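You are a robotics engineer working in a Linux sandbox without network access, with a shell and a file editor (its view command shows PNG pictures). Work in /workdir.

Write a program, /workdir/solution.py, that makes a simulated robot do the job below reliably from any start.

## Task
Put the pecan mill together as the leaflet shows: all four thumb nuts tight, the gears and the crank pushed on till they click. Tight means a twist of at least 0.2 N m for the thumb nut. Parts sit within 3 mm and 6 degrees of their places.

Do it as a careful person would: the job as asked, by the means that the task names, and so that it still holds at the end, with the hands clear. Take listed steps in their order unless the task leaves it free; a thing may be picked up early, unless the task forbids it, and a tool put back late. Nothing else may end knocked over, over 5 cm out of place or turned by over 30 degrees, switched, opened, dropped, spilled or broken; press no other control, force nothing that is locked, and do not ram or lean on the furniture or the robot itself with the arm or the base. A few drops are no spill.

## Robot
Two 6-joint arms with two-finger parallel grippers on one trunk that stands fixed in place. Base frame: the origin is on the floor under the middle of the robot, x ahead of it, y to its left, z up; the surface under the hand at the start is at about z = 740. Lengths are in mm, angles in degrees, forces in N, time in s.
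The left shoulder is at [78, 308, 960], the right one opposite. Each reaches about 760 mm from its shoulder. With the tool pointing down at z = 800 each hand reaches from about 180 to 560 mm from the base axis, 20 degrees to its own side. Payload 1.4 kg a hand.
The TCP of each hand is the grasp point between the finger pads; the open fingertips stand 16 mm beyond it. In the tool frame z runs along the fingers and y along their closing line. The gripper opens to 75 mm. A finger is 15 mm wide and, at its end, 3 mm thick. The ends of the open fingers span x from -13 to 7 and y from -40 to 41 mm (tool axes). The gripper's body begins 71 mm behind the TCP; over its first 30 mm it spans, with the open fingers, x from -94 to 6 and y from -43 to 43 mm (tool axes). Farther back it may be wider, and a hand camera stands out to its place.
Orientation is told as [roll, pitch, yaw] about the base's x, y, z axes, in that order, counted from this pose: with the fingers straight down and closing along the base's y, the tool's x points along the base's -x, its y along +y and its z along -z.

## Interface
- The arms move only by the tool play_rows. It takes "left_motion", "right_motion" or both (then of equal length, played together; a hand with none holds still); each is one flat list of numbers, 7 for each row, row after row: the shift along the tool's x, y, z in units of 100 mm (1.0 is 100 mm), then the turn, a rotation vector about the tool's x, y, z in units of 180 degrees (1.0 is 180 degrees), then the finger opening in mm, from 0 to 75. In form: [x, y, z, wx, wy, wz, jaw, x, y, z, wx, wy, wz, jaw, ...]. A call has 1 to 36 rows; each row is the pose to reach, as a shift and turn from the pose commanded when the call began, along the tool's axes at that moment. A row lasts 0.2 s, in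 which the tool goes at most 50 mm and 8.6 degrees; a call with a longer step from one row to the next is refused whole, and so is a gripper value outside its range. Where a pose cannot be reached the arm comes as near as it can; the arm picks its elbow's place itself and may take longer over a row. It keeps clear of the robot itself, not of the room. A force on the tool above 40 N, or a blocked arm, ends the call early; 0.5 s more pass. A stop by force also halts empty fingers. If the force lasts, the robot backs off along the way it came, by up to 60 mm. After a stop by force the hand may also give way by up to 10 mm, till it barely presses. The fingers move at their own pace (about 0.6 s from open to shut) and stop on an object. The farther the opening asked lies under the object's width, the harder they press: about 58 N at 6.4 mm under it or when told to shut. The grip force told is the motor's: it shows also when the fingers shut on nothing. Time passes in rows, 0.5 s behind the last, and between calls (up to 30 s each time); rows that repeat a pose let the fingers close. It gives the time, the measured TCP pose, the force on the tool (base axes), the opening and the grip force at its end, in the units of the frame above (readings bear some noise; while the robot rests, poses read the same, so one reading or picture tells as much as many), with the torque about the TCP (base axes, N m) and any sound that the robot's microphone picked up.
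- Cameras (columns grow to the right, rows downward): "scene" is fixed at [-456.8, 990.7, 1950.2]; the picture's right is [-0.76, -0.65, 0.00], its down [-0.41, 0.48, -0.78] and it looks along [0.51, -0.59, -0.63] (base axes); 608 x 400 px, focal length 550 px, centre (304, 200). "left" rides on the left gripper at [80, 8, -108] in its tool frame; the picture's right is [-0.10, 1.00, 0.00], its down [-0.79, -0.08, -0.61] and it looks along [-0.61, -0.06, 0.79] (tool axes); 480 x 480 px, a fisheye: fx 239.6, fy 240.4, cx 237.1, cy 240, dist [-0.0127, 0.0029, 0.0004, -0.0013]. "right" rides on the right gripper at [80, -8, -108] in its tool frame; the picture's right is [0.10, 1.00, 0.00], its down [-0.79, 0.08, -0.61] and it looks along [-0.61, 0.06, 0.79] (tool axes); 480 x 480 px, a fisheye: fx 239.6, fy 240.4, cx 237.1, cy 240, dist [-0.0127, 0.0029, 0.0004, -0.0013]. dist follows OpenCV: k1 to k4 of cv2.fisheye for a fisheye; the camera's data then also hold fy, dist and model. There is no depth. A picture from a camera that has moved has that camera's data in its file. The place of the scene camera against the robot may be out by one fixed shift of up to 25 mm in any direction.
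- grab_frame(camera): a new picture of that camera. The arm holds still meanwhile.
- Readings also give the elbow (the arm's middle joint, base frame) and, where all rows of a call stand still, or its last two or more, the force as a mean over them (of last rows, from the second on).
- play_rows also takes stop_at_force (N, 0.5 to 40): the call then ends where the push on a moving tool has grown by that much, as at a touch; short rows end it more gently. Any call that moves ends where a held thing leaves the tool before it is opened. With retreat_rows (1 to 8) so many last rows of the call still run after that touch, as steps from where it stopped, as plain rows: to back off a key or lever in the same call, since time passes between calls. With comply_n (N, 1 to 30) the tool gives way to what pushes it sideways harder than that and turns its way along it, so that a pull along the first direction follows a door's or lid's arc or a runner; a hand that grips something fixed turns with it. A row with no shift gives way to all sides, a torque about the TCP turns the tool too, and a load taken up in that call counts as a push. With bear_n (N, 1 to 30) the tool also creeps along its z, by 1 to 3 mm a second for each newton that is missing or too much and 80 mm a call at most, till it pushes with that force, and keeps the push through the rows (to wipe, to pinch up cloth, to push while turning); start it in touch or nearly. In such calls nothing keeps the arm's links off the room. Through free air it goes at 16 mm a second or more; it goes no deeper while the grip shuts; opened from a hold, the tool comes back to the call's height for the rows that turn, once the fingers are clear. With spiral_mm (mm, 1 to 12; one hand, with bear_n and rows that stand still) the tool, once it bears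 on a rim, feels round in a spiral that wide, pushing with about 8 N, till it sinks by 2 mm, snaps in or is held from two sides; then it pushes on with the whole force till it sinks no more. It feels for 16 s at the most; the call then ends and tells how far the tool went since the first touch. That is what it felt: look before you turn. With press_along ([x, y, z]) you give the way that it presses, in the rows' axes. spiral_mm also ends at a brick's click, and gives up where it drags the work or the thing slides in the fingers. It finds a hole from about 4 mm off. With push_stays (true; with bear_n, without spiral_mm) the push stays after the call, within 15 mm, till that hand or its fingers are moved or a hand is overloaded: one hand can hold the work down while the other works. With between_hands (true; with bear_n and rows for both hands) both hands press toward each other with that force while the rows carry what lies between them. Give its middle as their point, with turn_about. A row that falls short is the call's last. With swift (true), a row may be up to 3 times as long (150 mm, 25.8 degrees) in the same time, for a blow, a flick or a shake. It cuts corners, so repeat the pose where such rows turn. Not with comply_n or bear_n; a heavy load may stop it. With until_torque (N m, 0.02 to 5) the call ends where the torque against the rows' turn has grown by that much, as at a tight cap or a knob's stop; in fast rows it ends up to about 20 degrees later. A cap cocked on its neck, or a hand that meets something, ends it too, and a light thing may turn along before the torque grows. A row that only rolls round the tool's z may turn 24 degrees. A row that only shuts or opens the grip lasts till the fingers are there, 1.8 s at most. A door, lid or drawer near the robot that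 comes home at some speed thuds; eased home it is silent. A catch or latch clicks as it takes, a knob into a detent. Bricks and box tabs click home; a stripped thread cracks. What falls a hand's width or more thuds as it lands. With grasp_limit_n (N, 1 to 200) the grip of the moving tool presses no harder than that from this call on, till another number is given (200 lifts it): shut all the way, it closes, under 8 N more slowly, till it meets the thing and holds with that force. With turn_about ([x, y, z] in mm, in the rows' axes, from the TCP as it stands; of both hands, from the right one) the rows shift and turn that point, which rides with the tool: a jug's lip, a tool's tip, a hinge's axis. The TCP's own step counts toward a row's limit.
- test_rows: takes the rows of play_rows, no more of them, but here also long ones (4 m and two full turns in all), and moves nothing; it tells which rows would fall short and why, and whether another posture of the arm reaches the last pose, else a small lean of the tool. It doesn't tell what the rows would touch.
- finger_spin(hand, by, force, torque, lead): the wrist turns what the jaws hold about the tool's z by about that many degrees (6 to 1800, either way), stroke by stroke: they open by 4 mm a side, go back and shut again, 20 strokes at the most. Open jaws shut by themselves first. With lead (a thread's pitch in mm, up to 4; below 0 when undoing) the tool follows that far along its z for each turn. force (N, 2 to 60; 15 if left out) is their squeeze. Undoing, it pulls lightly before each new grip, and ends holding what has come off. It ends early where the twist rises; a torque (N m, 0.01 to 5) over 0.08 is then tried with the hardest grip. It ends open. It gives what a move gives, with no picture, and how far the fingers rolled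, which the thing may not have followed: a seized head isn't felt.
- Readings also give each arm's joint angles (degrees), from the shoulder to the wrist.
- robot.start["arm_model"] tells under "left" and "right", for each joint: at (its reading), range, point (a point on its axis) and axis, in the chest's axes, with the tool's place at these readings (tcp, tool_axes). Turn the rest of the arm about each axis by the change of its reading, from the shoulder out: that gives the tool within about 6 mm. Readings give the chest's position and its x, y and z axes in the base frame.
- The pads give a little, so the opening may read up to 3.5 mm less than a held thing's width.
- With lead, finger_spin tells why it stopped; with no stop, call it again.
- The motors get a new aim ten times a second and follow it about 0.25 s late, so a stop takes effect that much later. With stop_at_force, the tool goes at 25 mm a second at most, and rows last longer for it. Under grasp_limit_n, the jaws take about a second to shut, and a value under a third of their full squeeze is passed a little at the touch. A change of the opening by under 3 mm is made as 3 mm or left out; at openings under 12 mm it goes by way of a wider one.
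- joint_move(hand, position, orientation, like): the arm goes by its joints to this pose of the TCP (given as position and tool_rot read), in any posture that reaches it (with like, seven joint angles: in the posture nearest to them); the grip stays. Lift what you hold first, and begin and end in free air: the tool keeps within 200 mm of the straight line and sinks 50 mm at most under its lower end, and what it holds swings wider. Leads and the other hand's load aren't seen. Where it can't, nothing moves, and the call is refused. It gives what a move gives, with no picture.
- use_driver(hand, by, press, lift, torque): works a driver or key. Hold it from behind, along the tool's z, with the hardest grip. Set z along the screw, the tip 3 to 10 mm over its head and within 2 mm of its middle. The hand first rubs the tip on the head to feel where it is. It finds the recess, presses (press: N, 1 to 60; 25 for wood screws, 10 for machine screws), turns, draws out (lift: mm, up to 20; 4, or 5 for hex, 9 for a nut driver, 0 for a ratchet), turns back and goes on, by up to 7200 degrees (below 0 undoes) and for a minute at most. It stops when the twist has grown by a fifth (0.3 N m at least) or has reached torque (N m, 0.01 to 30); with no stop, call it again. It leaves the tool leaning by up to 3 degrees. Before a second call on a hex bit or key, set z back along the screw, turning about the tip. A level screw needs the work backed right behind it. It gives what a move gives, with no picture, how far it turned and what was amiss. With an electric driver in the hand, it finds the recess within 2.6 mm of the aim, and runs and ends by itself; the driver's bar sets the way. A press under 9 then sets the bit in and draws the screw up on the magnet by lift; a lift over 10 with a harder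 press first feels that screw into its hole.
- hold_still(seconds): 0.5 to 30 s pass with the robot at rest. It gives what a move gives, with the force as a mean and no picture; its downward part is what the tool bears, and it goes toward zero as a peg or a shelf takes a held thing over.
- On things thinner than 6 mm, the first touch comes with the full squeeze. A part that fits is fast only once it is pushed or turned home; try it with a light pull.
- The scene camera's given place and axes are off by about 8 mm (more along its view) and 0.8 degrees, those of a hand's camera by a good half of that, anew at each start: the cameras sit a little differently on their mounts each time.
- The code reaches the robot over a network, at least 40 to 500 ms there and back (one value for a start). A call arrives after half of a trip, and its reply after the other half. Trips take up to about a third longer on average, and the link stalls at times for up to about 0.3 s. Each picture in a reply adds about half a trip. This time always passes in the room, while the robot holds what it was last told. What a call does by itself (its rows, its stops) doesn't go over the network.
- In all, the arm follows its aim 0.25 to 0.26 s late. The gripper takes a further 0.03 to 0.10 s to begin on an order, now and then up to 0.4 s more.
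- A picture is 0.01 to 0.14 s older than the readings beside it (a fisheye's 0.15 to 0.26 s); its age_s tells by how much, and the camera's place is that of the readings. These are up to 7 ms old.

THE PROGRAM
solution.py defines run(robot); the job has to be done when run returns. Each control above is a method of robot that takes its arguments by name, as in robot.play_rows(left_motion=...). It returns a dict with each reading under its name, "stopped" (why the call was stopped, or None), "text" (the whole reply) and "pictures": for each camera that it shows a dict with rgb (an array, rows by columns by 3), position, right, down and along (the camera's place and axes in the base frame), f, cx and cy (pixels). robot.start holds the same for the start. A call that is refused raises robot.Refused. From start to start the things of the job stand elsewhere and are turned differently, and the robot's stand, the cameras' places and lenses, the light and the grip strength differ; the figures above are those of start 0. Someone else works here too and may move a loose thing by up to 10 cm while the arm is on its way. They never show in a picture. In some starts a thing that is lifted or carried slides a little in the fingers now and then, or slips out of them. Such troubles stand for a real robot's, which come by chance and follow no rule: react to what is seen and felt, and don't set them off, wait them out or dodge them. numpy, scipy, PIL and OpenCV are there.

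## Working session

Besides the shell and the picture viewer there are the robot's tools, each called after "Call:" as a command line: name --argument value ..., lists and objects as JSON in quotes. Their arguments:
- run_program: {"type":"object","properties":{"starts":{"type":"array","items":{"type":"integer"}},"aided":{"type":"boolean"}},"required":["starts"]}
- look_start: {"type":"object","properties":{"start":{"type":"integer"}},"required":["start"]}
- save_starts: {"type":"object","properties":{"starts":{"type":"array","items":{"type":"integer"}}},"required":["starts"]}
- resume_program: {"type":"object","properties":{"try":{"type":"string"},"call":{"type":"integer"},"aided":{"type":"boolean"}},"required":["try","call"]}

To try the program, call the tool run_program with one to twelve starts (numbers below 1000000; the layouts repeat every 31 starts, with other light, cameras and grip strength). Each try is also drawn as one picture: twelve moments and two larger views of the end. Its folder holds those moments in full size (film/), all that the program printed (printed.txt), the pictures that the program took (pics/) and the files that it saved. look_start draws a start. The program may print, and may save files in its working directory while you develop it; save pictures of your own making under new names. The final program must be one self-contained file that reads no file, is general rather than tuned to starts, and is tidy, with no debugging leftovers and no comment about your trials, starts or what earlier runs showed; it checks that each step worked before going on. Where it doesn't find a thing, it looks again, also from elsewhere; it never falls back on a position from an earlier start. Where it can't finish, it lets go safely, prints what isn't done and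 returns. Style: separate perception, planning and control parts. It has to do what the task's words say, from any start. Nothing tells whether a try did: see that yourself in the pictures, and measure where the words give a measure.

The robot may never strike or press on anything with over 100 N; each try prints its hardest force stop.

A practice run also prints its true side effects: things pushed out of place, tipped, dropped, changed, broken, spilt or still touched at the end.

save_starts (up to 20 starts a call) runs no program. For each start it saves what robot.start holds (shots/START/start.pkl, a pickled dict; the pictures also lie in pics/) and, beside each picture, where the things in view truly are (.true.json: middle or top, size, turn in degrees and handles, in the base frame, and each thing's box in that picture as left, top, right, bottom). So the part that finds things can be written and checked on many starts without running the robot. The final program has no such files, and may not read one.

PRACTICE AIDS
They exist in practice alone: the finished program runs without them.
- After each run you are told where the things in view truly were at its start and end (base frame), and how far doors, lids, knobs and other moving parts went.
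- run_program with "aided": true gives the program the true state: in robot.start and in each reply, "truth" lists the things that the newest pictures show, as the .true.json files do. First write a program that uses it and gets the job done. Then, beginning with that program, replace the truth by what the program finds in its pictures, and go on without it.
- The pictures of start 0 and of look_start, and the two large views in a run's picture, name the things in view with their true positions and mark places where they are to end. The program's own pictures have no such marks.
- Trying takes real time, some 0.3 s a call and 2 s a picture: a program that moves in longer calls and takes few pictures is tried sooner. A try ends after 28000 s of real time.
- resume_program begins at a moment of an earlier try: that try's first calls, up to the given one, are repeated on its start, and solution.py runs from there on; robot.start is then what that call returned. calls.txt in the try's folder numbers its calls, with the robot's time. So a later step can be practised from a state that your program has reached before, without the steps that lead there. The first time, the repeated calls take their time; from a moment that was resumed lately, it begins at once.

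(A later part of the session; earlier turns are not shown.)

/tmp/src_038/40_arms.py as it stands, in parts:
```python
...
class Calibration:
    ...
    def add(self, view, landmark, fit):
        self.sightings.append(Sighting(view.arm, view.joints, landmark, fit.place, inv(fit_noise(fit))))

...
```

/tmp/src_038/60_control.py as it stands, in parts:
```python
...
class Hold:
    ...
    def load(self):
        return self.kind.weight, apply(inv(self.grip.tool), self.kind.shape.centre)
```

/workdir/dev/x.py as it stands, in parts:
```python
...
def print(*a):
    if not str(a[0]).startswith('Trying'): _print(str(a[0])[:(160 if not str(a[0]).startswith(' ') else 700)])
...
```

```bash
cd /workdir; cat src/44_sights.py src/43_finder.py; cat dev/w.py; cat dev/ed.py
```

```text
# ---------------------------------------------------------------- perception: taking stock, and close looks

def take_stock(views, wanted, bench, calibration, around=None):
    """Looks for so many parts of each kind, all over the bench or round a spot.

    Returns the finds, and the spots at which something nearly matched.
    """
    things = bench.things() + [(CHEST, np.eye(4))]
    window = () if around is None else (around[:2] - 220, around[:2] + 220)
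    votes, found, doubtful = PaintVotes(views, [things[0], things[-1]], *window), [], []
    for kind, count in wanted.items():
        finds = find_parts(kind, count, votes, views, things, calibration)
        sure = [find for find in finds if find.score > 1]
        found, things = found + sure, things + [(kind.shape, find.place) for find in sure]
        doubtful += [find.place[:3, 3] for find in finds if find.score <= 1]
    return found, doubtful


def settle(finds, calibration):
    """Calibrates the arms on found parts as well, and gives the places that follow."""
    marks = [Landmark(find.place, find.kind.lift) for find in finds]
    for mark, find in zip(marks, finds):
        for view, fit in find.sightings:
            if fit.score > 0.45:
                calibration.add(view, mark, fit)
    calibration.solve(3)
    return [mark.place for mark in marks]


def least_seen(views, bench, count, around=None):
    """The free spots within reach, or round a spot, that the pictures show the worst."""
    grid, things = bench_grid(CELL, TABLE + 10)[:, :, 0], bench.things() + [(CHEST, np.eye(4))]
    seen = 0.0
    for view in views:
        points = apply(inv(view.camera), grid)
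        seen = seen + view.sample(view.project(points), np.uint8(sight_lines(view, things))) / np.linalg.norm(points, axis=-1) ** 4
    near = np.min([np.linalg.norm(CELLS - arm_base(side)[:2], axis=-1) for side in SIGNS], axis=0) < 750
    near &= around is None or np.linalg.norm(CELLS - around[:2], axis=-1) < 170
    taken = np.any([footprint(thing) for thing in things[:-1]], axis=0)
    free = near & (distance_transform_edt(~bench.top) < 120 / CELL) & (distance_transform_edt(~taken) > 12 / CELL)
    seen = np.where(free & (bench.clutter[0][0].depth(grid.reshape(-1, 3) + 40 * Z).reshape(free.shape) > 0), seen, np.inf)
    for _ in range(count):
        spot = grid[np.unravel_index(seen.argmin(), seen.shape)]
        seen = np.where(np.linalg.norm(grid - spot, axis=-1) < 130, np.inf, seen)
        yield spot


def sight_part(view, kind, place, things, doubt):
    """Where a part is, near a place, by one picture from close by; and how well it matches: above 1 is a match."""
    screens = screens_for(view, near_things(things, place[:3, 3]))
    fit = search_shape(view, kind.shape, inv(view.camera) @ place, doubt, screens, 24)
    score = (fit.score + 0.3 * paint_match(view, kind.shape, fit.place, screens)) / kind.pass_mark
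    note(view, f"{kind.name} {score:.2f} {fit.count}", (kind.shape, fit.place, screens))  #D
    return merge(place, doubt, [(view.camera @ fit.place, fit_noise(fit))]), score


def sight_held(view, kind, tool, doubt, usual):
    """The hand's pose in the axes of the part that it holds, its match, and whether the part has slid in the fingers.

    The doubt says how far the given pose may be out along the camera's line of sight, and in its lean.
    """
    def doubts(across, along, lean):
        carry = adjoint(tool @ spin(Y, -36))
        return carry @ spread(across, 0.5, along, 1.5, lean, 1.5) @ carry.T

    guess, screens = inv(tool @ view.arm.mount), [view.hand]
    reaches, doubt = ((4, 3, 2), 0.25) if kind.small else ((10, 6, 3, 2), min(doubt, 1))
    best = kept = fit_shape(view, kind.shape, guess, doubts(2, 1.4 * doubt, 3 * doubt), screens, reaches)
    for angle in (0, 12, -12, 24, -24, 36, -36)[:1 if kind.small else 7] if kept.score < 0.85 * usual else ():
        turned = inv(view.arm.mount) @ spin(Y, angle) @ inv(tool)
        slid = search_shape(view, kind.shape, turned, doubts(6, 0.5, 1) if kind.small else doubts(6, 6, 6), screens, 20)
        step = pose_step(view.arm.mount @ kept.place @ inv(view.arm.mount @ slid.place))
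        if abs(step[1]) < 3 and np.linalg.norm(step[[0, 2, 4]]) > 3:
            best = max(best, slid._replace(score=slid.score - 0.08 - abs(angle) / 600), key=lambda fit: fit.score)
    return inv(view.arm.mount @ best.place), best.score, best is not kept


def sight_grip(view, kind, grip, tool, fingers, things):
    """The pose of another hand, which stands at a tool pose, in the axes of the part that it holds; and its match."""
    doubt = adjoint(grip) @ spread(5, 1, 5, 1.5, 5, 1.5) @ adjoint(grip).T
    seen, match = max((sight_part(view, kind, tool @ spin(Y, angle) @ inv(grip), things + [(fingers, tool)], doubt)
                       for angle in (0, 7, -7, 14, -14)), key=lambda sight: sight[1])
    return inv(seen) @ tool, match


FRAME_WITH_HOPPER = Shape(frame_pieces() + [piece.moved(shift(z=TOP)) for piece in hopper_pieces()], 4.0)


def sight_mill(view, bench, calibration, held=(), sideways=3.0, yaw=1.0):
    """Where the mill stands by one picture from close by, and how well it matches."""
    shape = FRAME_WITH_HOPPER if HOPPER_SEAT in bench.seated else FRAME
    screens = screens_for(view, near_things(bench.things(HOPPER_SEAT)[1:], bench.mill[:3, 3]) + list(held))
    guess, doubt = inv(view.camera) @ bench.mill, calibration.doubt(view, bench.mill) + bench_doubt(bench.mill, sideways, 0.5, yaw)
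    fit = fit_shape(view, shape, guess, doubt, screens, (8, 5, 3, 2, 2))
    for angle in (0, -4 * yaw, 4 * yaw):
        if fit.score < 0.55:
            start = likely_shifts(view, shape, guess @ spin(Z, angle), screens, 36, 1)[0][0]
            fit = max(fit, fit_shape(view, shape, guess, 4 * doubt, screens, (10, 6, 3, 2, 2), start), key=lambda f: f.score)
    note(view, f"mill {fit.score:.2f} {fit.count}", (shape, fit.place, screens), *[(s, inv(view.camera) @ p, [view.hand]) for s, p in held])  #D
    return view.camera @ fit.place, fit.score
# ---------------------------------------------------------------- perception: finding parts

PAINTS = ("grey", "silver", "black", "white", "blue", "brass", "brown", "wooden")
LAYERS = np.array([4.0, 13.0, 22.0, 31.0, 42.0])
CELL = 4.0


def ramp(value, zero, one):
    return np.clip((value - zero) / (one - zero), 0, 1)


def paint_maps(view, window=np.s_[:, :]):
    """For each pixel and each of the paints, how well they agree: from 0 to 255."""
    light, red, blue = cv2.split(view.tint(window))
    rgb = np.float32(view.rgb[window]) + 8
    bluish = np.maximum(ramp(blue, 0.4, 0.55), ramp(rgb[..., 2] / rgb[..., 0], 1.1, 1.3) * ramp(red, -0.15, -0.25))
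    grey = ramp(blue, 0.05, 0.15) * ramp(blue, 0.55, 0.42) * ramp(red, -0.01, -0.08)
    black = np.maximum(grey * ramp(light, 0.0, -0.35), ramp(light, -0.7, -1.1) * ramp(blue, -0.3, -0.1) * ramp(red, 0.25, 0.1))
    white = ramp(blue, 0.02, 0.11) * (1 - bluish) * ramp(red, 0.01, -0.05) * ramp(light, -0.7, -0.25)
    brown = ramp(red + 0.55 * blue, 0.02, 0.06) * ramp(light, -0.05, -0.2) * ramp(red, 0.35, 0.25) * ramp(blue, -0.2, -0.08)
    wooden = ramp(abs(light), 0.12, 0.35) * ramp(blue, 0.13, 0.06) * ramp(blue, -0.6, -0.4) * ramp(red, 0.4, 0.3)
    return np.uint8(255 * np.dstack([grey, grey, black, white, bluish, ramp(blue, -0.3, -0.55), brown, wooden]))


def sight_lines(view, screens, rim=0):
    """The pixels that are taken neither by the hand nor by the screens (shapes with their places on the bench)."""
    mask, there = np.zeros_like(view.open_sight, np.uint8), inv(view.camera)
    for shape, place in screens:
        mask |= silhouette(view, shape, there @ place)
    return view.open_sight & (cv2.dilate(mask, np.ones((2 * rim + 1,) * 2)) == 0)


@lru_cache(maxsize=None)
def stencils(kind, rest):
    """For each turn of a lying part, weights on the cells round it: for its paints inside it, against them beside it."""
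    place, period = kind.rests[rest]
    half = int(np.hypot(*apply(place, kind.shape.corners)[:, :2].T).max() / CELL) + 5
    grid = np.stack(np.meshgrid(*[CELL * np.arange(-half, half + 1)] * 2, LAYERS, indexing="ij"), axis=-1)
    coats = {paint: Shape([Piece(p.corners) for p in kind.shape.pieces if p.paint == paint])
             for paint in {p.paint for p in kind.shape.pieces} - {None}}
    found = {}
    for yaw in np.arange(0, max(period, 1), 15 if half < 22 else 10):
        points = apply(inv(spin(Z, yaw) @ place), grid.reshape(-1, 3))
        found[yaw] = []
        for paint, coat in coats.items():
            depth = coat.depth(points).reshape(grid.shape[:-1])
            inside = ramp(depth, 1.5, -1.5)
            beside = (depth.min(axis=2, keepdims=True) > 7) & (depth < 15) & inside.any(axis=(0, 1))
            weights = (inside / inside.sum() - beside / beside.sum()) / len(coats)
            found[yaw] += [(PAINTS.index(paint), layer, np.float32(weights[..., layer]))
                           for layer in range(len(LAYERS)) if weights[..., layer].any()]
    return found


Guess = namedtuple("Guess", "score kind place usual")


class PaintVotes:
    """For cells above a stretch of the bench, the share of the pictures that show each paint there."""

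    def __init__(self, views, screens, low=(100, -720), high=(900, 720)):
        self.grid = bench_grid(CELL, TABLE + LAYERS, low, high).astype(np.float32)
        votes, seen = np.zeros(self.grid.shape[:-1] + (len(PAINTS),), np.float32), np.float32(0.02)
        for view in views:
            points = apply(np.float32(inv(view.camera)), self.grid)
            pixels = view.project(points)
            weight = view.sample(pixels, np.uint8(sight_lines(view, screens)))
            weight *= (250 / np.linalg.norm(points, axis=-1)) ** 4
            votes += weight[..., None] * view.sample(pixels, paint_maps(view))
            seen = seen + weight
        self.shares = np.ascontiguousarray((votes / (255 * seen[..., None])).transpose(3, 2, 0, 1))

    def guesses(self, kind, count):
        """The likeliest spots for a kind of part; for each the ways that it may lie there, the best first."""
        ways = [(rest, yaw) for rest in range(len(kind.rests)) for yaw in stencils(kind, rest)]
        scores = np.array([sum(cv2.filter2D(self.shares[paint, layer], -1, weights)
                               for paint, layer, weights in stencils(kind, rest)[yaw]) for rest, yaw in ways])
        best = scores.max(axis=0)
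        peaks = np.argwhere((best >= cv2.dilate(best, np.ones((9, 9)))) & (best > 0.1))
        for i, j in peaks[np.argsort(-best[tuple(peaks.T)])[:count]]:
            near = np.s_[max(i - 4, 0):i + 5, max(j - 4, 0):j + 5]
            spots = self.grid[near][:, :, 0, :2].reshape(-1, 2)
            guesses = [Guess(score[near].max(), kind, flat_pose(*spots[score[near].argmax()], yaw, TABLE) @ kind.rests[rest].place,
                             rest == 0)
                       for (rest, yaw), score in zip(ways, scores)]
            yield sorted((g for g in guesses if g.score > 0.6 * best[i, j]), key=lambda g: -g.score)


def screens_for(view, things):
    there = inv(view.camera)
    return [view.hand] + [(shape, there @ place, 1.0) for shape, place in things]


def near_things(things, spot, reach=170):
    return [(shape, place) for shape, place in things if np.linalg.norm(apply(place, shape.centre) - spot) < shape.radius + reach]


def best_views(views, shape, place, things, count):
    """The pictures that show a thing the largest and least hidden."""
    points = apply(place, shape.centre + 0.6 * (shape.corners[::len(shape.corners) // 8] - shape.centre))
    rated = []
    for view in views:
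        camera = view.camera
        clear = view.sample(view.project(apply(inv(camera), points)), np.uint8(view.open_sight))[:] > 0
        for screen, at in things:
            clear &= ~screen.hides(apply(inv(at), points), apply(inv(at), camera[:3, 3]), 3.0)
        rated.append(clear.mean() ** 2 / np.linalg.norm(camera[:3, 3] - points.mean(axis=0)))
    return [views[k] for k in np.argsort(rated)[::-1][:count] if rated[k] > 1 / 900]


def paint_match(view, shape, place, screens):
    """By how much more a shape's paints show within its outline than round it."""
    whole = silhouette(view, shape, place)
    window = cv2.dilate(whole, np.ones((13, 13)))
    x, y, w, h = cv2.boundingRect(window)
    crop, sight = np.s_[y:y + h, x:x + w], view.open_sight.copy()
    for screen, at, _ in screens[1:]:
        sight &= (silhouette(view, screen, at) == 0) | (at[2, 3] > place[2, 3])
    around = (window > cv2.dilate(whole, np.ones((5, 5))))[crop] & sight[crop]
    if not around.any():
        return 0.0
    maps, matches = paint_maps(view, crop) / 255, []
    for paint in {p.paint for p in shape.pieces} - {None}:
        within = (silhouette(view, shape, place, [p for p in shape.pieces if p.paint == paint]) & sight)[crop] > 0
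        if within.any():
            shown = maps[..., PAINTS.index(paint)]
            matches.append(shown[within].mean() - shown[around].mean())
    return np.mean(matches or [0.0])


Find = namedtuple("Find", "score kind place sightings")


def measure(kind, start, views, screens, calibration):
    """Fits a lying part in several pictures at once, and rates how well it matches them: above 1 is a match."""
    shape, place = kind.shape, start
    doubts = [calibration.doubt(view, start) for view in views]
    for reach, sideways, yaw in ((9, 6, 6), (4, 1.5, 1.5)):
        loose = bench_doubt(place, sideways, min(sideways, kind.lift), yaw)
        fits = [search_shape(view, shape, inv(view.camera) @ place, doubt + loose, hidden, reach)
                for view, doubt, hidden in zip(views, doubts, screens)]
        measures = [(view.camera @ fit.place, (fit_noise(fit) + doubt) / (fit.score + 0.01) ** 2)
                    for view, fit, doubt in zip(views, fits, doubts)]
        place = merge(start, bench_doubt(start, 20, kind.lift, 20, 0.02), measures)
        if np.mean(sorted(fit.score for fit in fits)[-3:]) < 0.55 * kind.pass_mark:
            return Find(0.0, kind, start, [])
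    best = sorted(zip(views, fits, screens), key=lambda seen: -seen[1].score)[:3]
    score = np.mean([fit.score + 0.3 * paint_match(view, shape, fit.place, hidden) for view, fit, hidden in best])
    return Find(score / kind.pass_mark, kind, place, list(zip(views, fits)))


def examine(guesses, views, things, calibration):
    """Tries the ways that a part may lie at a spot against the edges in the best pictures."""
    kind, spot = guesses[0].kind, guesses[0].place
    things = near_things(things, spot[:3, 3])
    views = best_views(views, kind.shape, spot, things, 5)
    if len(views) < 2:
        return Find(0.0, kind, spot, [])
    screens = [screens_for(view, things) for view in views]

    def promise(guess):
        return 0.5 * guess.score + 0.05 * guess.usual + np.mean([
            likely_shifts(view, kind.shape, inv(view.camera) @ guess.place, hidden, 9, 1)[0][1]
            for view, hidden in zip(views[:3], screens)])

    rivals, finds = sorted(guesses[:24], key=promise, reverse=True) if len(guesses) > 1 else guesses, []
    while rivals and len(finds) < 3 and (not finds or finds[0][0].score > 0):
        finds.append((measure(kind, rivals[0].place, views, screens, calibration), rivals[0]))
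        rivals = [g for g in rivals if gap(g.place, finds[-1][1].place @ kind.turns)[1].min() > 40]
    return max(finds, key=lambda tried: tried[0].score * (1 + 0.04 * tried[1].usual))[0]


def overlaps(kind, place, things):
    core = apply(place, kind.shape.centre + 0.7 * (kind.balls[:, :3] - kind.shape.centre))
    return any(np.mean(shape.depth(apply(inv(at), core)) < 7) > 0.3 for shape, at in near_things(things, place[:3, 3], 60))


def find_parts(kind, count, votes, views, things, calibration):
    """Up to so many matches or near matches for a kind of part, apart from the things that are known."""
    finds = []
    for guesses in votes.guesses(kind, 8 + 4 * count):
        taken = things + [(kind.shape, find.place) for find in finds if find.score > 1.08]
        if len(taken) == len(things) + count:
            break
        if not overlaps(kind, guesses[0].place, taken):
            finds.append(examine(guesses, views, taken, calibration))
    chosen = []
    for find in sorted(finds, key=lambda find: -find.score):
        if find.score > 0.75 and not overlaps(kind, find.place, things + [(kind.shape, other.place) for other in chosen]):
            chosen.append(find)
    return chosen[:count]


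def bare_share(views, screens):
    """For each cell of the bench, the share of the pictures that show nothing there but wood or the screens."""
    grid = bench_grid(CELL)[:, :, 0]
    votes = seen = 0.1
    for view in views:
        light, red, blue = cv2.split(view.tint(np.s_[:, :]))
        rough = cv2.morphologyEx(light, cv2.MORPH_GRADIENT, np.ones((3, 3)))
        bare = ramp(rough, 0.22, 0.12) * ramp(abs(blue + 0.05), 0.2, 0.13) * ramp(abs(red + 0.5 * blue), 0.07, 0.04)
        points = apply(inv(view.camera), grid)
        pixels = view.project(points)
        weight = view.sample(pixels, np.uint8(sight_lines(view, screens, 5))) * np.minimum(1, 330 / np.linalg.norm(points, axis=-1)) ** 4
        votes, seen = votes + weight * view.sample(pixels, cv2.erode(bare, np.ones((3, 3)))), seen + weight
    return votes / seen
# dev wrapper
import pickle,time,traceback,glob,io,sys
np.set_printoptions(precision=1,suppress=True,linewidth=250)
class DEV: calls=0; t=0; pics=0; shop=None; truth={}; resume=None; skip=(); aided=False; last=None
class DevStop(BaseException): pass
def count_call(reply):
    DEV.calls+=1
    if reply: DEV.t=reply['time']; DEV.t0=getattr(DEV,'t0',DEV.t)
    if reply and DEV.t-DEV.t0>getattr(DEV,'limit',2700): raise DevStop('time')
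def _f(x):
    if isinstance(x,(list,tuple)): return '['+' '.join(_f(y) for y in x)+']'
    if isinstance(x,np.ndarray): return '['+' '.join(f'{v:.1f}' for v in x.ravel())+']'
    return str(x)
def log(*a,trace=False):
    s=f'{DEV.t:5.0f} '+' '.join(_f(x) for x in a)
    if trace: s+=' @'+'>'.join(f.name for f in traceback.extract_tb(sys.exc_info()[2])[1:])
    open('log.txt','a').write(s+'\n')
    if a[0]=='TROUBLE':
        DEV.troubles=getattr(DEV,'troubles',0)+1
        if DEV.troubles>getattr(DEV,'patience',9): raise DevStop('troubles')
def note(v,tag,*items):
    im=cv2.resize(np.clip(v.rgb[:,:,::-1]*1.15,0,255).astype(np.uint8),None,fx=2,fy=2,interpolation=cv2.INTER_CUBIC)
    for k,it in enumerate(items):
        p,t=visible_edges(v,it[0],it[1],it[2] if len(it)>2 else ())
        for u,w in (v.project(apply(it[1],p))+.5)*2-.5: cv2.circle(im,(int(u*8),int(w*8)),5,[(0,255,0),(255,255,0),(255,0,255)][k%3],-1,cv2.LINE_AA,3)
    cv2.putText(im,f'{DEV.t:.0f} {tag}',(5,25),0,.8,(255,255,255),2); cv2.imwrite(f'n{DEV.t:04.0f}_{DEV.pics:03d}.jpg',im,[1,80]); DEV.pics+=1
def _truth(shop,names):
    if not DEV.aided: return []
    DEV.calls+=1; t=shop.link.robot.grab_frame(camera='scene')['truth']; t=t['things'] if isinstance(t,dict) else t
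    return [x for x in t if any(n in x['name'] for n in names)]
def true_mill_now(shop): return [(t['centre'],t['yaw'],t['tilt']) for t in _truth(shop,['mill frame'])]
def true_seat(shop,seat,stop):
    T=_truth(shop,['mill frame',seat.kind.name]); f=[t for t in T if 'frame' in t['name']]
    if not f: return ''
    W=flat_pose(*f[0]['centre'][:2],f[0]['yaw'],740)@shift(0,4,0); want=apply(stop,seat.kind.shape.centre)
    c=[(apply(inv(W),t['centre']),round(wrap(t['yaw']-f[0]['yaw'])),t['tilt'],t['foot_top_z']) for t in T if t is not f[0]]
    return ['TRUE',min(c,key=lambda c:np.linalg.norm(c[0]-want))] if c else ''
def true_nut(shop,seat): return true_seat(shop,seat,seat.place)
def _named():
    G=globals(); N={n:v for n,v in G.items() if isinstance(v,(Kind,Seat,Shape))}
    for k,s in enumerate(LEAFLET): N[f'L{k}']=s
    for n,v in list(N.items()):
        if isinstance(v,Kind): N[n+'.shape']=v.shape
    N.update({n:v for n,v in G.items() if isinstance(v,type)and v.__module__==Kind.__module__}); return N
def _save(shop,k):
    ids={id(v):n for n,v in _named().items()}; ids[id(shop.link.robot)]='robot'
    class P(pickle.Pickler):
        def persistent_id(s,o): return ids.get(id(o))
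    r=shop.link.reply; shop.link.reply={k:v for k,v in r.items() if k not in('pictures','truth')}
    import zlib; b=io.BytesIO(); P(b).dump((shop,DEV.calls)); open(f'state{k:02d}.z','wb').write(zlib.compress(b.getvalue(),1)); shop.link.reply=r
def _load(robot,fn):
    import zlib; N=_named(); N['robot']=robot
    class U(pickle.Unpickler):
        def persistent_load(s,n): return N[n]
    return U(io.BytesIO(zlib.decompress(open(fn,'rb').read()))).load()
def dev_begin(robot,shop,left):
    DEV.aided='truth' in robot.start; DEV.n=len(left)
    if DEV.resume:
        run_,k=DEV.resume; shop,DEV.calls=_load(robot,glob.glob(f'/workdir/runs/{run_}*/state{k:02d}.z')[0]); left=left[k:]
    return shop,left
def dev_step(shop,left):
    while left[0][1].__name__ in DEV.skip and len(left)>1: left.pop(0)
    k=DEV.n-len(left); log('STEP',k,left[0][0],'calls',DEV.calls,'cpu',round(time.process_time()))
    if k: _save(shop,k)
    if k==getattr(DEV,'until',99): dev_end(shop); raise Trouble('dev stop')
def dev_end(shop):
    import resource; log('END cpu',round(time.process_time()),'MB',resource.getrusage(0).ru_maxrss//1024)
_print=print
def print(*a):
    if not str(a[0]).startswith('Trying'): _print(str(a[0])[:(160 if not str(a[0]).startswith(' ') else 700)])
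_Shop=Shop; _run=run
def run(robot):
    global Shop
    if DEV.resume:
        i=Shop.__init__; Shop.__init__=lambda s,r:None
    try: _run(robot)
    except DevStop as e: log('DEVSTOP',e); print('DEVSTOP',e); dev_end(None)
    except Exception: log('CRASH',traceback.format_exc()); print(traceback.format_exc()[-600:])
import glob
def ed(old,new,count=1):
    hits=[f for f in glob.glob('/workdir/src/*.py')+['/workdir/dev/w.py'] if old in open(f).read()]
    assert len(hits)==1,(old[:60],hits)
    s=open(hits[0]).read(); assert count==0 or s.count(old)==count,(old[:60],s.count(old))
    open(hits[0],'w').write(s.replace(old,new))
def fn(name,new,indent=''):
    """replace a whole def/class by name"""
    import re
    pat=re.compile(r'^'+indent+r'(def|class) '+name+r'\b.*?(?=^\s*\n(?:\s*\n)*(?:'+(r' {0,%d}'%len(indent))+r')\S|\Z)',re.S|re.M)
    hits=[f for f in glob.glob('/workdir/src/*.py') if pat.search(open(f).read())]
    assert len(hits)==1,(name,hits)
    s=open(hits[0]).read(); assert len(pat.findall(s))==1,name
    open(hits[0],'w').write(pat.sub(lambda m:new.strip('\n')+'\n' if new.strip() else '',s))
```

```bash
cd /workdir; cat src/25_parts.py; cat dev/p4.py dev/st.py dev/g5.py; sed -n 1,60p src/40_arms.py
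```

```text
# ---------------------------------------------------------------- the kit and the hand
# The mill's axes: origin on the bench under the rollers' gap, x along the mill, -y to its front, z up.

TABLE = 740.0
FLOOR, SILL, TOP, STUD_TOP = 5.5, 89.3, 149.4, 169.2
SLOT_Y, AXLE_X, AXLE_Z, PLATE = 44.0, 20.0, 114.2, 4.0
STUDS = [(x, y) for y in (44.0, -44.0) for x in (-74.0, 74.0)]
LEVEL = spin(X, 90)  # lays a z axis level, pointing to the front
SIGNS = (1, -1)


def frame_pieces():
    pieces = [box((-100, 100), (-76, 64), (2, FLOOR)), box((-40, 40), (-53, -35), (54.5, SILL)),
              box((-40, 40), (35, 53), (FLOOR, SILL))]
    for i in SIGNS:
        pieces.append(box((i * 44, i * 50), (-35, 35), (FLOOR, TOP)))
        for j in SIGNS:
            pieces += [box((i * 40, i * 88), (j * 35, j * 53), (FLOOR, TOP)),
                       box((i * 34.7, i * 40), (j * 49.5, j * 53), (SILL, TOP)),
                       box((i * 34.7, i * 40), (j * 35, j * 38.5), (SILL, TOP))]
    return pieces + [barrel(2.7, (TOP, STUD_TOP), stud) for stud in STUDS]


def bearing_pieces(paint, height, notched_on_top):
    notched, plain, sense = (height, 0, -1) if notched_on_top else (0, height, 1)
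    arcs = [circle(5.6, 0, 6, (x, notched), (0, 180 * sense))[:, :2] for x in (AXLE_X, -AXLE_X)]
    face = np.vstack([(-39, plain), (39, plain), (39, notched), *arcs, (-39, notched), (-39, plain)])
    edges = [line(np.insert(face, 1, y, axis=1)) for y in (-5, 5)]
    edges += [line([(x, -5, z), (x, 5, z)]) for x, z in face[:-1] if abs(z - notched) < 0.1 or z == plain]
    return [Piece(box((-39, 39), (-5, 5), (0, height)).corners, paint=paint)] + edges


def box_pieces():
    walls = [box((-35.5, 35.5), ys, (2, 44)) for ys in ((-41, -37.8), (54.8, 58))]
    walls += [box((i * 32.3, i * 35.5), (-37.8, 54.8), (2, 44)) for i in SIGNS]
    knob = [barrel(3.2, (41, 50), (0, 22)).moved(LEVEL), barrel(8, (50, 58.3), (0, 22)).moved(LEVEL)]
    return painted("wooden", box((-35.5, 35.5), (-41, 58), (0, 2)), *walls) + painted("brass", *knob)


def roller_pieces(paint, crank_end):
    shaft = [barrel(4.8, (-53, -32.4), rims=(True, False)), barrel(4.8, (32.4, 55), rims=(False, False)),
             barrel(3.9, (55, 73), rims=(False, not crank_end))] + [barrel(2.9, (73, 90), rims=(False, True))] * crank_end
    return [piece.moved(LEVEL) for piece in painted(paint, barrel(18, (-32.4, 32.4))) + painted("grey", *shaft)]


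def cradle_pieces():
    """What the rollers lie on, in the axes of either roller."""
    return [box((-20, 20), (i * 38, i * 49), (-29, -3)) for i in SIGNS]


def sheet(xs, ys, zs):
    """A thin slab, of which only the upper edges show."""
    slab = box(xs, ys, zs)
    return Piece(slab.corners, slab.edges[4:8])


def hopper_pieces():
    def strip(half, z):
        return np.array([(-half, -half, z), (half, -half, z), (half - 3.2, 3.2 - half, z), (3.2 - half, 3.2 - half, z)])

    walls = [prism(strip(29, PLATE), strip(39.1, 59.5)).moved(spin(Z, 90 * k)) for k in range(4)]
    holes = [line(circle(3.6, PLATE, 12, stud)) for stud in STUDS] + [line(circle(19.7, PLATE))]
    return painted("grey", sheet((-88, 88), (-53, 53), (0, PLATE)), *walls) + holes


def guard_pieces():
    bars = [sheet((-25, 25), (y - 2, y + 2), (0, 4)).moved(spin(Z, a)) for y in (-23, 0, 23) for a in (0, 90)]
    return painted("white", barrel(6.8, (27.5, 44.5)), barrel(2.9, (4, 27.5)), *bars)


def lid_pieces():
    return painted("brown", barrel(12, (25, 36)), barrel(6.4, (13, 25))) + [box((-41, 41), (-41, 41), (8.5, 13))]


def gear_pieces(paint):
    return painted(paint, barrel(18.9, (0, 9)), barrel(10.1, (9, 20))) + [line(circle(4, 20, 12)), line(circle(21.5, 9, 40))]


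def nut_pieces():
    return painted("black", barrel(13.1, (5, 17)), Piece(barrel(6, (0, 5)).corners)) + [line(circle(2.8, 17, 12))]


def crank_pieces():
    handle = barrel(6.5, (4.5, 29), (0, -59), 10.2, (True, False)), barrel(10.2, (29, 46), (0, -59), 7.8, (False, True))
    return painted("brown", *handle) + painted("grey", barrel(10.6, (0, 16)), box((-6.3, 6.3), (-64, 0), (0.5, 4.5)))


# A finger's sections, in tool axes: z, its sloping back's x, its straight front's x, its thickness.
FINGER = [(15.5, -6, 5, 2.6), (8, -12.5, 6.5, 2.8), (0, -19.3, 7, 3.9), (-10, -25.7, 7, 5.4), (-20, -32.1, 7, 8.6),
          (-30, -40.6, 7, 13), (-40, -49.3, 7, 17.2), (-50, -61.1, 7, 21.3), (-60, -80, 7, 23.7)]


@lru_cache(maxsize=64)
def hand_shape(jaw):
    """The fingers at an opening and the gripper's body, as the hand's own camera sees them."""
    pieces = [Piece(box((-94, 7), (-50, 50), (-101, -62)).corners)]
    for side in SIGNS:
        rings = [np.array([(front, side * (jaw / 2 + relief), z), (front, side * (jaw / 2 + thick), z),
                           (back, side * (jaw / 2 + relief + 2), z), (back, side * (jaw / 2 + relief), z)])
                 for z, back, front, thick in FINGER for relief in [max(0, -20 - z) / 20]]
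        pieces += [Piece(np.vstack(pair)) for pair in zip(rings, rings[1:])]
        pieces += [line([r[1] for r in rings[:-1]]), line([r[3] for r in rings[:-2]]), line(rings[0][:2])]
    return Shape(pieces, 1.5)


FRAME, CRADLE = Shape(frame_pieces(), 4.0), Shape(cradle_pieces())
CHEST = Shape([Piece(box((60, 155), (y, y + 110), (825, 895)).corners) for y in range(-440, 440, 110)])
exec(open('/workdir/dev/p3.py').read().split('def f(n)')[0])
def g(n):
    arms,b=bench_of(n); t=time.process_time(); s=plan_shove(arms,b); out=f'{n}'
    if s is None: return out+' NONE'
    goal=s.way[-1]; out+=f' {yaw_of(b.mill):.0f}>({goal[0,3]:.0f} {goal[1,3]:.0f} {yaw_of(goal):.0f})'
    def aside(p,keep,tag):
        holds=any_picks(arms,p,b.obstacles(p)+b.clutter) or any_picks(arms,p,b.obstacles(p)); put=plan_aside(arms,b,holds,goal,keep) if holds else NO_PUT
        if put.hold: p.place=put.place
        return f' {tag}({p.kind.name} {len(holds)} {put.cost:.1f})'
    for p in s.in_the_way: out+=aside(p,s.kept_free,'aside')
    for p in stranded(arms,b,goal): out+=aside(p,s.kept_free,'strand')
    way=s.way
    while len(way)>1 and gap(way[0],way[-1])[0]+gap(way[0],way[-1])[1]>0.1:
        a,gr,c=plan_drag(arms,way,b.obstacles()[:1]+b.things()[1:]); out+=f' [{gr and gr.width} {c}/{len(way)}]'
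        if c<2: break
        way=way[c-1:]
    b.mill=goal
    for p in stranded(arms,b,goal): out+=aside(p,footprint((LANE,goal)),'strand2')
    for home in LEAFLET:
        seat=BOX_START if home is BOX_SEAT else home; pick=None
        if not any(p.kind is seat.kind for p in b.loose): continue
        for k in range(3):
            pick=plan_fetch(arms,b,seat)
            if pick is None:
                o=find_blocker(arms,b,seat)
                if not o: out+=f' FAIL({seat.kind.name})'; break
                out+=aside(o,footprint((LANE,goal)),'blocker'); continue
            hold=pick; done=False
            for j in range(3):
                obs=b.obstacles(pick.part); c=seat_strains(hold.arm,[hold.grip],seat,goal,obs,seat.serving[[g_ is hold.grip for g_ in seat.kind.grips].index(True)])
                if c.min()<np.inf: done=True; out+=f' hard({seat.kind.name} {pick.cost:.1f})'*int(pick.cost>5); break
                put=plan_regrasp(arms,b,[hold._replace(cost=0)],seat_costs(arms,seat,goal,obs),obs+b.clutter)
                if not put.hold: put=plan_regrasp(arms,b,[hold._replace(cost=0)],seat_costs(arms,seat,goal,obs),obs)
                out+=f' {"meet" if put.taker else "re"}({seat.kind.name}{f" {put.cost:.1f}"*int(put.cost>6)})'
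                if not put.taker: break
                hold=put.taker._replace(part=pick.part)
            if done or not put.hold: break
            pick.part.place=put.place
        else: out+=f' FAIL2({seat.kind.name})'
        b.loose.remove(pick.part if pick else next(p for p in b.loose if p.kind is seat.kind))
        if seat is BOX_START:
            p=Part(BOX,goal@shift(z=-3)@seat.place); out+=' NOKNOB'*(not picks(arms,p,b.obstacles(),seat_costs(arms,home,goal,b.obstacles())))
        if seat in NUT_SEATS:
            w=plan_sweep(arms,seat,goal,b.obstacles()); out+=' NOSWEEP' if w.arm is None else f' s{5*len(w.tools)-5}'*(len(w.tools)<9)
        if seat in PRESS_SEATS and pick and done:
            T=goal@seat.stops[c.argmin()]@hold.grip.tool; B=Balls(np.vstack([carried(T,hand_balls(20)),arm_balls(hold.arm.side,hold.arm.joints(T))]))
            q=picks([a for a in arms if a is not hold.arm],Part(HOPPER,goal@HOPPER_SEAT.place),b.obstacles(HOPPER_SEAT)+[(B,np.eye(4))]); out+='' if q else ' NOBRACE'
        b.seated[home]=home.place
    return out.replace(' bearing','').replace('thumb ','').replace('catch ','')+f' t{time.process_time()-t:.0f}'
print('\n'.join(pool(g,[int(a) for a in sys.argv[1:]] or ALL)))
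# load a dev state offline:  shop=state('033_start96',2)
import sys,glob,types,os
os.chdir('/workdir')
M=types.ModuleType('solution'); sys.modules['solution']=M
src='\n'.join(open(f).read() for f in sorted(glob.glob('/workdir/src/*.py')))+open('/workdir/dev/w.py').read()
exec(compile(src,'sol','exec'),globals())
def log(*a,**k): print(*[_f(x) for x in a])
def note(*a): pass
print=_print
def state(run,k): return _load(None,glob.glob(f'/workdir/runs/{run}*/state{k:02d}.z')[0])[0]
exec(open('/workdir/dev/st.py').read())
import json,collections
arms=[Arm(s,np.eye(4)) for s in SIGNS]; K={k.name:k for k in KIT}
for n in range(31):
    T={}
    for f in glob.glob(f'shots/{n}/pics/*.true.json'):
        d=json.load(open(f)); d=d['things'] if isinstance(d,dict) else d
        for x in d: T[(x['name'],tuple(x['centre']))]=x
    for x in T.values():
        r=min(np.linalg.norm(np.array(x['centre'][:2])-arm_base(s)[:2]) for s in SIGNS)
        if x['name'] in K and (r>590 or r<200):
            k=K[x['name']]; pl=flat_pose(*x['centre'][:2],x['yaw'],TABLE)@k.rests[0].place
            ob=[(ROBOT,np.eye(4))]
            p=picks(arms,Part(k,pl),ob); s=p or skewed_picks(arms,Part(k,pl),ob)
            if not p: print(n,x['name'],x['centre'],x['yaw'],round(r),'skew' if s else 'NONE',s and s[0].jaw)
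# ---------------------------------------------------------------- the arms: kinematics and calibration

SIDES = {"left": 1, "right": -1}
OPEN = 75.0
LIMITS = np.array([[-148, 173], [-46, 118], [2, 175], [-88, 88], [2, 178], [-118, 118]], float)
UPPER_ARM, FOREARM, FOREARM_BEND, WRIST, TOOL_OUT, TOOL_ASIDE = 264.0, 252.24, np.radians(13.76), 74.0, 166.0, 44.0


def arm_base(side):
    return np.array([60.0, 300.0 * side, 960.0])


def chain(side, joints):
    """For joint angles: the places of shoulder, elbow, wrist bend and wrist centre, and the tool's pose."""
    swing_, shoulder, elbow, bend, wave, roll = np.moveaxis(np.radians(joints), -1, 0)[..., None]
    out = np.cos(swing_) * X - side * np.sin(swing_) * Y

    def lean(angle):
        return out * np.sin(angle) + Z * np.cos(angle)

    pitch = shoulder + elbow + bend
    links = np.cumsum([arm_base(side) + 20 * out, UPPER_ARM * lean(shoulder),
                       FOREARM * lean(shoulder + elbow - FOREARM_BEND), WRIST * lean(pitch)], axis=0)
    z = lean(pitch) * np.sin(wave) - side * np.cross(Z, out) * np.cos(wave)
    x = lean(pitch + np.pi / 2)
    x = x * np.cos(roll) - side * np.cross(z, x) * np.sin(roll)
    tool = np.zeros(x.shape[:-1] + (4, 4))
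    tool[..., :3, :] = np.stack([x, np.cross(z, x), z, links[3] + TOOL_OUT * z + TOOL_ASIDE * x], axis=-1)
    tool[..., 3, 3] = 1
    return np.moveaxis(links, 0, -2), tool


def solve(side, tool):
    """Joint angles for tool poses; not a number where the arm is too short."""
    x, z = tool[..., :3, 0], tool[..., :3, 2]
    wrist = tool[..., :3, 3] - TOOL_OUT * z - TOOL_ASIDE * x - arm_base(side)
    out = unit(wrist * (1, 1, 0))
    pitch = np.arctan2(np.sum(z * out, -1), z[..., 2]) % (2 * np.pi)
    wave = np.arccos(np.clip(-side * np.sum(z * np.cross(Z, out), -1), -1, 1))
    u, v = np.sum(wrist * out, -1) - 20 - WRIST * np.sin(pitch), wrist[..., 2] - WRIST * np.cos(pitch)
    cosine = (u * u + v * v - UPPER_ARM ** 2 - FOREARM ** 2) / (2 * UPPER_ARM * FOREARM)
    fold = np.arccos(np.where(abs(cosine) <= 1, cosine, np.nan))
    shoulder = np.arctan2(u, v) - np.arctan2(FOREARM * np.sin(fold), UPPER_ARM + FOREARM * np.cos(fold))
    elbow = fold + FOREARM_BEND
    x0 = out * np.cos(pitch)[..., None] - Z * np.sin(pitch)[..., None]
    roll = np.arctan2(np.sum(np.cross(x0, x) * z, -1), np.sum(x0 * x, -1))
    swing_ = np.arctan2(-side * out[..., 1], out[..., 0])
    return np.degrees(np.stack([swing_, shoulder, elbow, pitch - shoulder - elbow, wave, -side * roll], axis=-1))


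def leeway(joints):
    """Degrees left to the nearest joint limit or to the stretched elbow."""
    room = np.minimum(joints - LIMITS[:, 0], LIMITS[:, 1] - joints)
    room[..., 2] = np.minimum(room[..., 2], (joints[..., 2] - 18) / 2)
    return np.nan_to_num(room.min(axis=-1), nan=-99.0)


def jacobian(side, joints):
    """Shift (m) and turn (rad) of the tool, in base axes, for each radian of each joint."""
    tools = chain(side, joints + np.vstack([np.zeros(6), 0.01 * np.eye(6)]))[1]
```

```bash
cd /workdir; cat dev/dat.py; sed -n 1,30p dev/p3.py; python3 - <<'E'
import json,glob
for n in range(31):
    seen=set()
    for f in glob.glob(f'shots/{n}/pics/*.true.json'):
        d=json.load(open(f)); d=d['things'] if isinstance(d,dict) else d
        for x in d:
            if 'crank' in x['name'] and not seen:
                seen.add(1); print(n,{k:v for k,v in x.items() if k not in('box','name')})
E
```

```text
exec(open('/workdir/dev/lib.py').read())
def unpack(p): return dict(p,rgb=cv2.imdecode(p['rgb'],1))
def data(n):
    d=pickle.load(open(f'/workdir/data/{n}.pkl','rb')); d['start']['pictures']={k:unpack(v) for k,v in d['start']['pictures'].items()}
    for l in d['log']: l['pic']=unpack(l['pic'])
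    return d
def read_pose(r,n): return pose(r[n+'_position'],Rotation.from_euler('xyz',r[n+'_tool_rot'],degrees=True).as_matrix()*(-1,1,-1))
def views_of(d):
    st=d['start']; arms={n:Arm(SIDES[n],inv(read_pose(st,n))@camera_pose(st['pictures'][n])) for n in SIDES}
    V=[]
    for n in SIDES: v=View(st['pictures'][n],arms[n],st[n+'_grip_width']); v.tag='start'; V.append(v)
    for l in d['log']: v=View(l['pic'],arms[l['hand']],l['width']); v.tag=l['tag']; V.append(v)
    return list(arms.values()),V
def true_mill(d):
    f=[t for t in d['things'] if 'mill frame' in t['name']][0]; return flat_pose(*f['centre'][:2],f['yaw'],740)@shift(0,4,0)
def _safe(a):
    import traceback
    try: return _F(a)
    except Exception: return f'{a} '+traceback.format_exc()[-500:]
def pool(f,items):
    global _F; _F=f
    import multiprocessing as mp
    cv2.setNumThreads(1)
    with mp.get_context('fork').Pool(2) as P: return P.map(_safe,items,1)
ALL=list(range(64,95))
import os
def calibrated(n,fresh=False):
    d=data(n); arms,V=views_of(d); cal=Calibration(arms); fn=f'/workdir/data/cal{n}.pkl'
    if fresh or not os.path.exists(fn):
        for a in arms: a.mount=inv(max([fit_mount(v) for v in V if v.arm is a and v.tag in('start','park')],key=lambda f:f.score).place)
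        m=find_mill([v for v in V if v.tag=='mill'],spot_mill([v for v in V if v.tag!='mill'])[0],cal)
        pickle.dump(([(a.mount,a.errors,cal.doubts[a]) for a in arms],m.first,m.step,[(arms.index(s.arm),s.joints,s.place,s.weight) for s in cal.sightings]),open(fn,'wb'))
    A,first,step,S=pickle.load(open(fn,'rb')); m=Landmark(first); m.step=step if len(step)==4 else np.insert(step,2,0)
    for a,(mo,e,db) in zip(arms,A): a.mount,a.errors,cal.doubts[a]=mo,e,db
    cal.sightings=[Sighting(arms[k],j,m,p,w) for k,j,p,w in S]
    return d,V,cal,m
def true_parts(d,m):
    G=m.place@inv(true_mill(d)); K={k.name:k for k in KIT}; out=[]
    for t in d['things']:
        if t['name'] not in K: continue
        k=K[t['name']]; x,y,z=t['centre']; P=flat_pose(x,y,t['yaw'],t['foot_top_z'][0])
        if 'roller' in k.name: P=flat_pose(x,y,t['yaw'],z)@shift(0,10 if k is BLACK_ROLLER else 18.5,0)
        if k is CRANK: P=flat_pose(x,y,t['yaw'],750.6)@spin(Y,90)@shift(0,29.3,-23) if t['tilt']>45 else flat_pose(x,y,t['yaw'],740)@shift(0,29.3,0)
        if k is BOX: P=P
        if 'bearing' in k.name and t['tilt']>45: P=flat_pose(x,y,t['yaw'],745)@spin(X,90)@shift(z=-k.shape.centre[2])
        out.append((k,G@P))
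    return out
exec(open('/workdir/dev/dat.py').read())
K={k.name:k for k in KIT}
def bench_of(n):
    A,M,P,B=pickle.load(open(f'/workdir/data/full{n}.pkl','rb')); arms=[Arm(s,a[0]) for s,a in zip((1,-1),A)]
    for a,(mo,e) in zip(arms,A): a.errors=e
    b=Bench(M)
    for k,pl in P: b.add(K[k],pl)
    b.chart(B>.5); return arms,b
def chart(b,n,extra=None):
    im=np.full(b.top.shape+(3,),255,np.uint8); im[~b.top]=215; im[b.covered]=90; im[b.clutter[0][0].distance[:,:,3].repeat(2,0).repeat(2,1)<0]=0
    if extra is not None: im[extra]=(150,255,150)
    for k,t in enumerate(b.things()): im[footprint(t)]=(0,0,255) if k==0 else (255,120,0)
    im=np.ascontiguousarray(im[::-1,::-1]); cv2.putText(im,str(n),(4,190),0,.5,(0,160,255),2); return im
def f(n):
    arms,b=bench_of(n); t=time.process_time(); s=plan_shove(arms,b); out=f'{n} {b.mill[0,3]:.0f} {b.mill[1,3]:.0f} {yaw_of(b.mill):.0f} -> '
    if s is None: return out+'NONE',chart(b,n)
    g=s.way[-1]; out+=f'{g[0,3]:.0f} {g[1,3]:.0f} {yaw_of(g):.0f} {[p.kind.name for p in s.in_the_way]} t{time.process_time()-t:.0f} '; way=s.way
    while len(way)>1 and gap(way[0],way[-1])[0]+gap(way[0],way[-1])[1]>0.1:
        a,gr,c=plan_drag(arms,way,b.obstacles(*s.in_the_way)[:1]+b.things(*s.in_the_way)[1:]); out+=f'[{a and a.side} {c}/{len(way)}]'
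        if c<2: break
        way=way[c-1:]
    return out,chart(b,n,s.kept_free)
if __name__=='__main__':
    R=pool(f,[int(a) for a in sys.argv[1:]] or ALL); print('\n'.join(r[0] for r in R)); mont([r[1] for r in R],5,'/workdir/v/a.jpg')
0 {'centre': [349.0, -328.0, 751.0], 'size': [22.0, 79.0, 46.0], 'yaw': 116.0, 'tilt': 85, 'foot_top_z': [736.0, 767.0]}
1 {'centre': [419.0, -153.0, 751.0], 'size': [22.0, 79.0, 46.0], 'yaw': 150.0, 'tilt': 85, 'foot_top_z': [736.0, 767.0]}
2 {'centre': [190.0, 116.0, 751.0], 'size': [22.0, 79.0, 46.0], 'yaw': 133.0, 'tilt': 85, 'foot_top_z': [736.0, 767.0]}
3 {'centre': [326.0, -54.0, 751.0], 'size': [22.0, 79.0, 46.0], 'yaw': 123.0, 'tilt': 85, 'foot_top_z': [736.0, 767.0]}
4 {'centre': [260.0, -264.0, 751.0], 'size': [22.0, 79.0, 46.0], 'yaw': -68.0, 'tilt': 86, 'foot_top_z': [736.0, 766.0]}
5 {'centre': [349.0, -166.0, 751.0], 'size': [22.0, 79.0, 46.0], 'yaw': 12.0, 'tilt': 85, 'foot_top_z': [736.0, 767.0]}
6 {'centre': [424.0, -226.0, 751.0], 'size': [22.0, 79.0, 46.0], 'yaw': -53.0, 'tilt': 85, 'foot_top_z': [736.0, 767.0]}
7 {'centre': [345.0, -211.0, 751.0], 'size': [22.0, 79.0, 46.0], 'yaw': -2.0, 'tilt': 85, 'foot_top_z': [736.0, 767.0]}
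8 {'centre': [392.0, 24.0, 751.0], 'size': [22.0, 79.0, 46.0], 'yaw': 6.0, 'tilt': 85, 'foot_top_z': [736.0, 767.0]}
9 {'centre': [564.0, -458.0, 751.0], 'size': [22.0, 79.0, 46.0], 'yaw': 25.0, 'tilt': 85, 'foot_top_z': [736.0, 767.0]}
10 {'centre': [445.0, 13.0, 751.0], 'size': [22.0, 79.0, 46.0], 'yaw': -174.0, 'tilt': 85, 'foot_top_z': [736.0, 767.0]}
11 {'centre': [295.0, -227.0, 751.0], 'size': [22.0, 79.0, 46.0], 'yaw': -35.0, 'tilt': 85, 'foot_top_z': [736.0, 767.0]}
12 {'centre': [328.0, -148.0, 763.0], 'size': [22.0, 79.0, 46.0], 'yaw': -85.0, 'tilt': 0, 'foot_top_z': [740.0, 786.0]}
13 {'centre': [374.0, -65.0, 751.0], 'size': [22.0, 79.0, 46.0], 'yaw': -34.0, 'tilt': 85, 'foot_top_z': [736.0, 767.0]}
14 {'centre': [386.0, -412.0, 751.0], 'size': [22.0, 79.0, 46.0], 'yaw': -19.0, 'tilt': 85, 'foot_top_z': [736.0, 767.0]}
15 {'centre': [432.0, -310.0, 751.0], 'size': [22.0, 79.0, 46.0], 'yaw': -97.0, 'tilt': 85, 'foot_top_z': [736.0, 767.0]}
16 {'centre': [310.0, -176.0, 751.0], 'size': [22.0, 79.0, 46.0], 'yaw': 29.0, 'tilt': 85, 'foot_top_z': [736.0, 767.0]}
17 {'centre': [246.0, -238.0, 751.0], 'size': [22.0, 79.0, 46.0], 'yaw': -29.0, 'tilt': 85, 'foot_top_z': [736.0, 767.0]}
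18 {'centre': [305.0, -340.0, 751.0], 'size': [22.0, 79.0, 46.0], 'yaw': -68.0, 'tilt': 85, 'foot_top_z': [736.0, 767.0]}
19 {'centre': [385.0, -16.0, 751.0], 'size': [22.0, 79.0, 46.0], 'yaw': 29.0, 'tilt': 85, 'foot_top_z': [736.0, 767.0]}
20 {'centre': [269.0, -398.0, 751.0], 'size': [22.0, 79.0, 46.0], 'yaw': -125.0, 'tilt': 85, 'foot_top_z': [736.0, 767.0]}
21 {'centre': [507.0, -359.0, 751.0], 'size': [22.0, 79.0, 46.0], 'yaw': -23.0, 'tilt': 85, 'foot_top_z': [736.0, 767.0]}
22 {'centre': [463.0, -12.0, 751.0], 'size': [22.0, 79.0, 46.0], 'yaw': 105.0, 'tilt': 85, 'foot_top_z': [736.0, 767.0]}
23 {'centre': [277.0, -86.0, 751.0], 'size': [22.0, 79.0, 46.0], 'yaw': 54.0, 'tilt': 85, 'foot_top_z': [736.0, 767.0]}
24 {'centre': [466.0, -88.0, 751.0], 'size': [22.0, 79.0, 46.0], 'yaw': 56.0, 'tilt': 85, 'foot_top_z': [736.0, 767.0]}
25 {'centre': [364.0, -214.0, 751.0], 'size': [22.0, 79.0, 46.0], 'yaw': -8.0, 'tilt': 85, 'foot_top_z': [736.0, 767.0]}
26 {'centre': [352.0, 53.0, 751.0], 'size': [22.0, 79.0, 46.0], 'yaw': -65.0, 'tilt': 85, 'foot_top_z': [736.0, 767.0]}
27 {'centre': [294.0, -187.0, 751.0], 'size': [22.0, 79.0, 46.0], 'yaw': -91.0, 'tilt': 85, 'foot_top_z': [736.0, 767.0]}
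28 {'centre': [263.0, -364.0, 751.0], 'size': [22.0, 79.0, 46.0], 'yaw': 158.0, 'tilt': 85, 'foot_top_z': [736.0, 767.0]}
29 {'centre': [410.0, -297.0, 751.0], 'size': [22.0, 79.0, 46.0], 'yaw': 145.0, 'tilt': 85, 'foot_top_z': [736.0, 767.0]}
30 {'centre': [536.0, -226.0, 751.0], 'size': [22.0, 79.0, 46.0], 'yaw': -149.0, 'tilt': 85, 'foot_top_z': [736.0, 767.0]}
```

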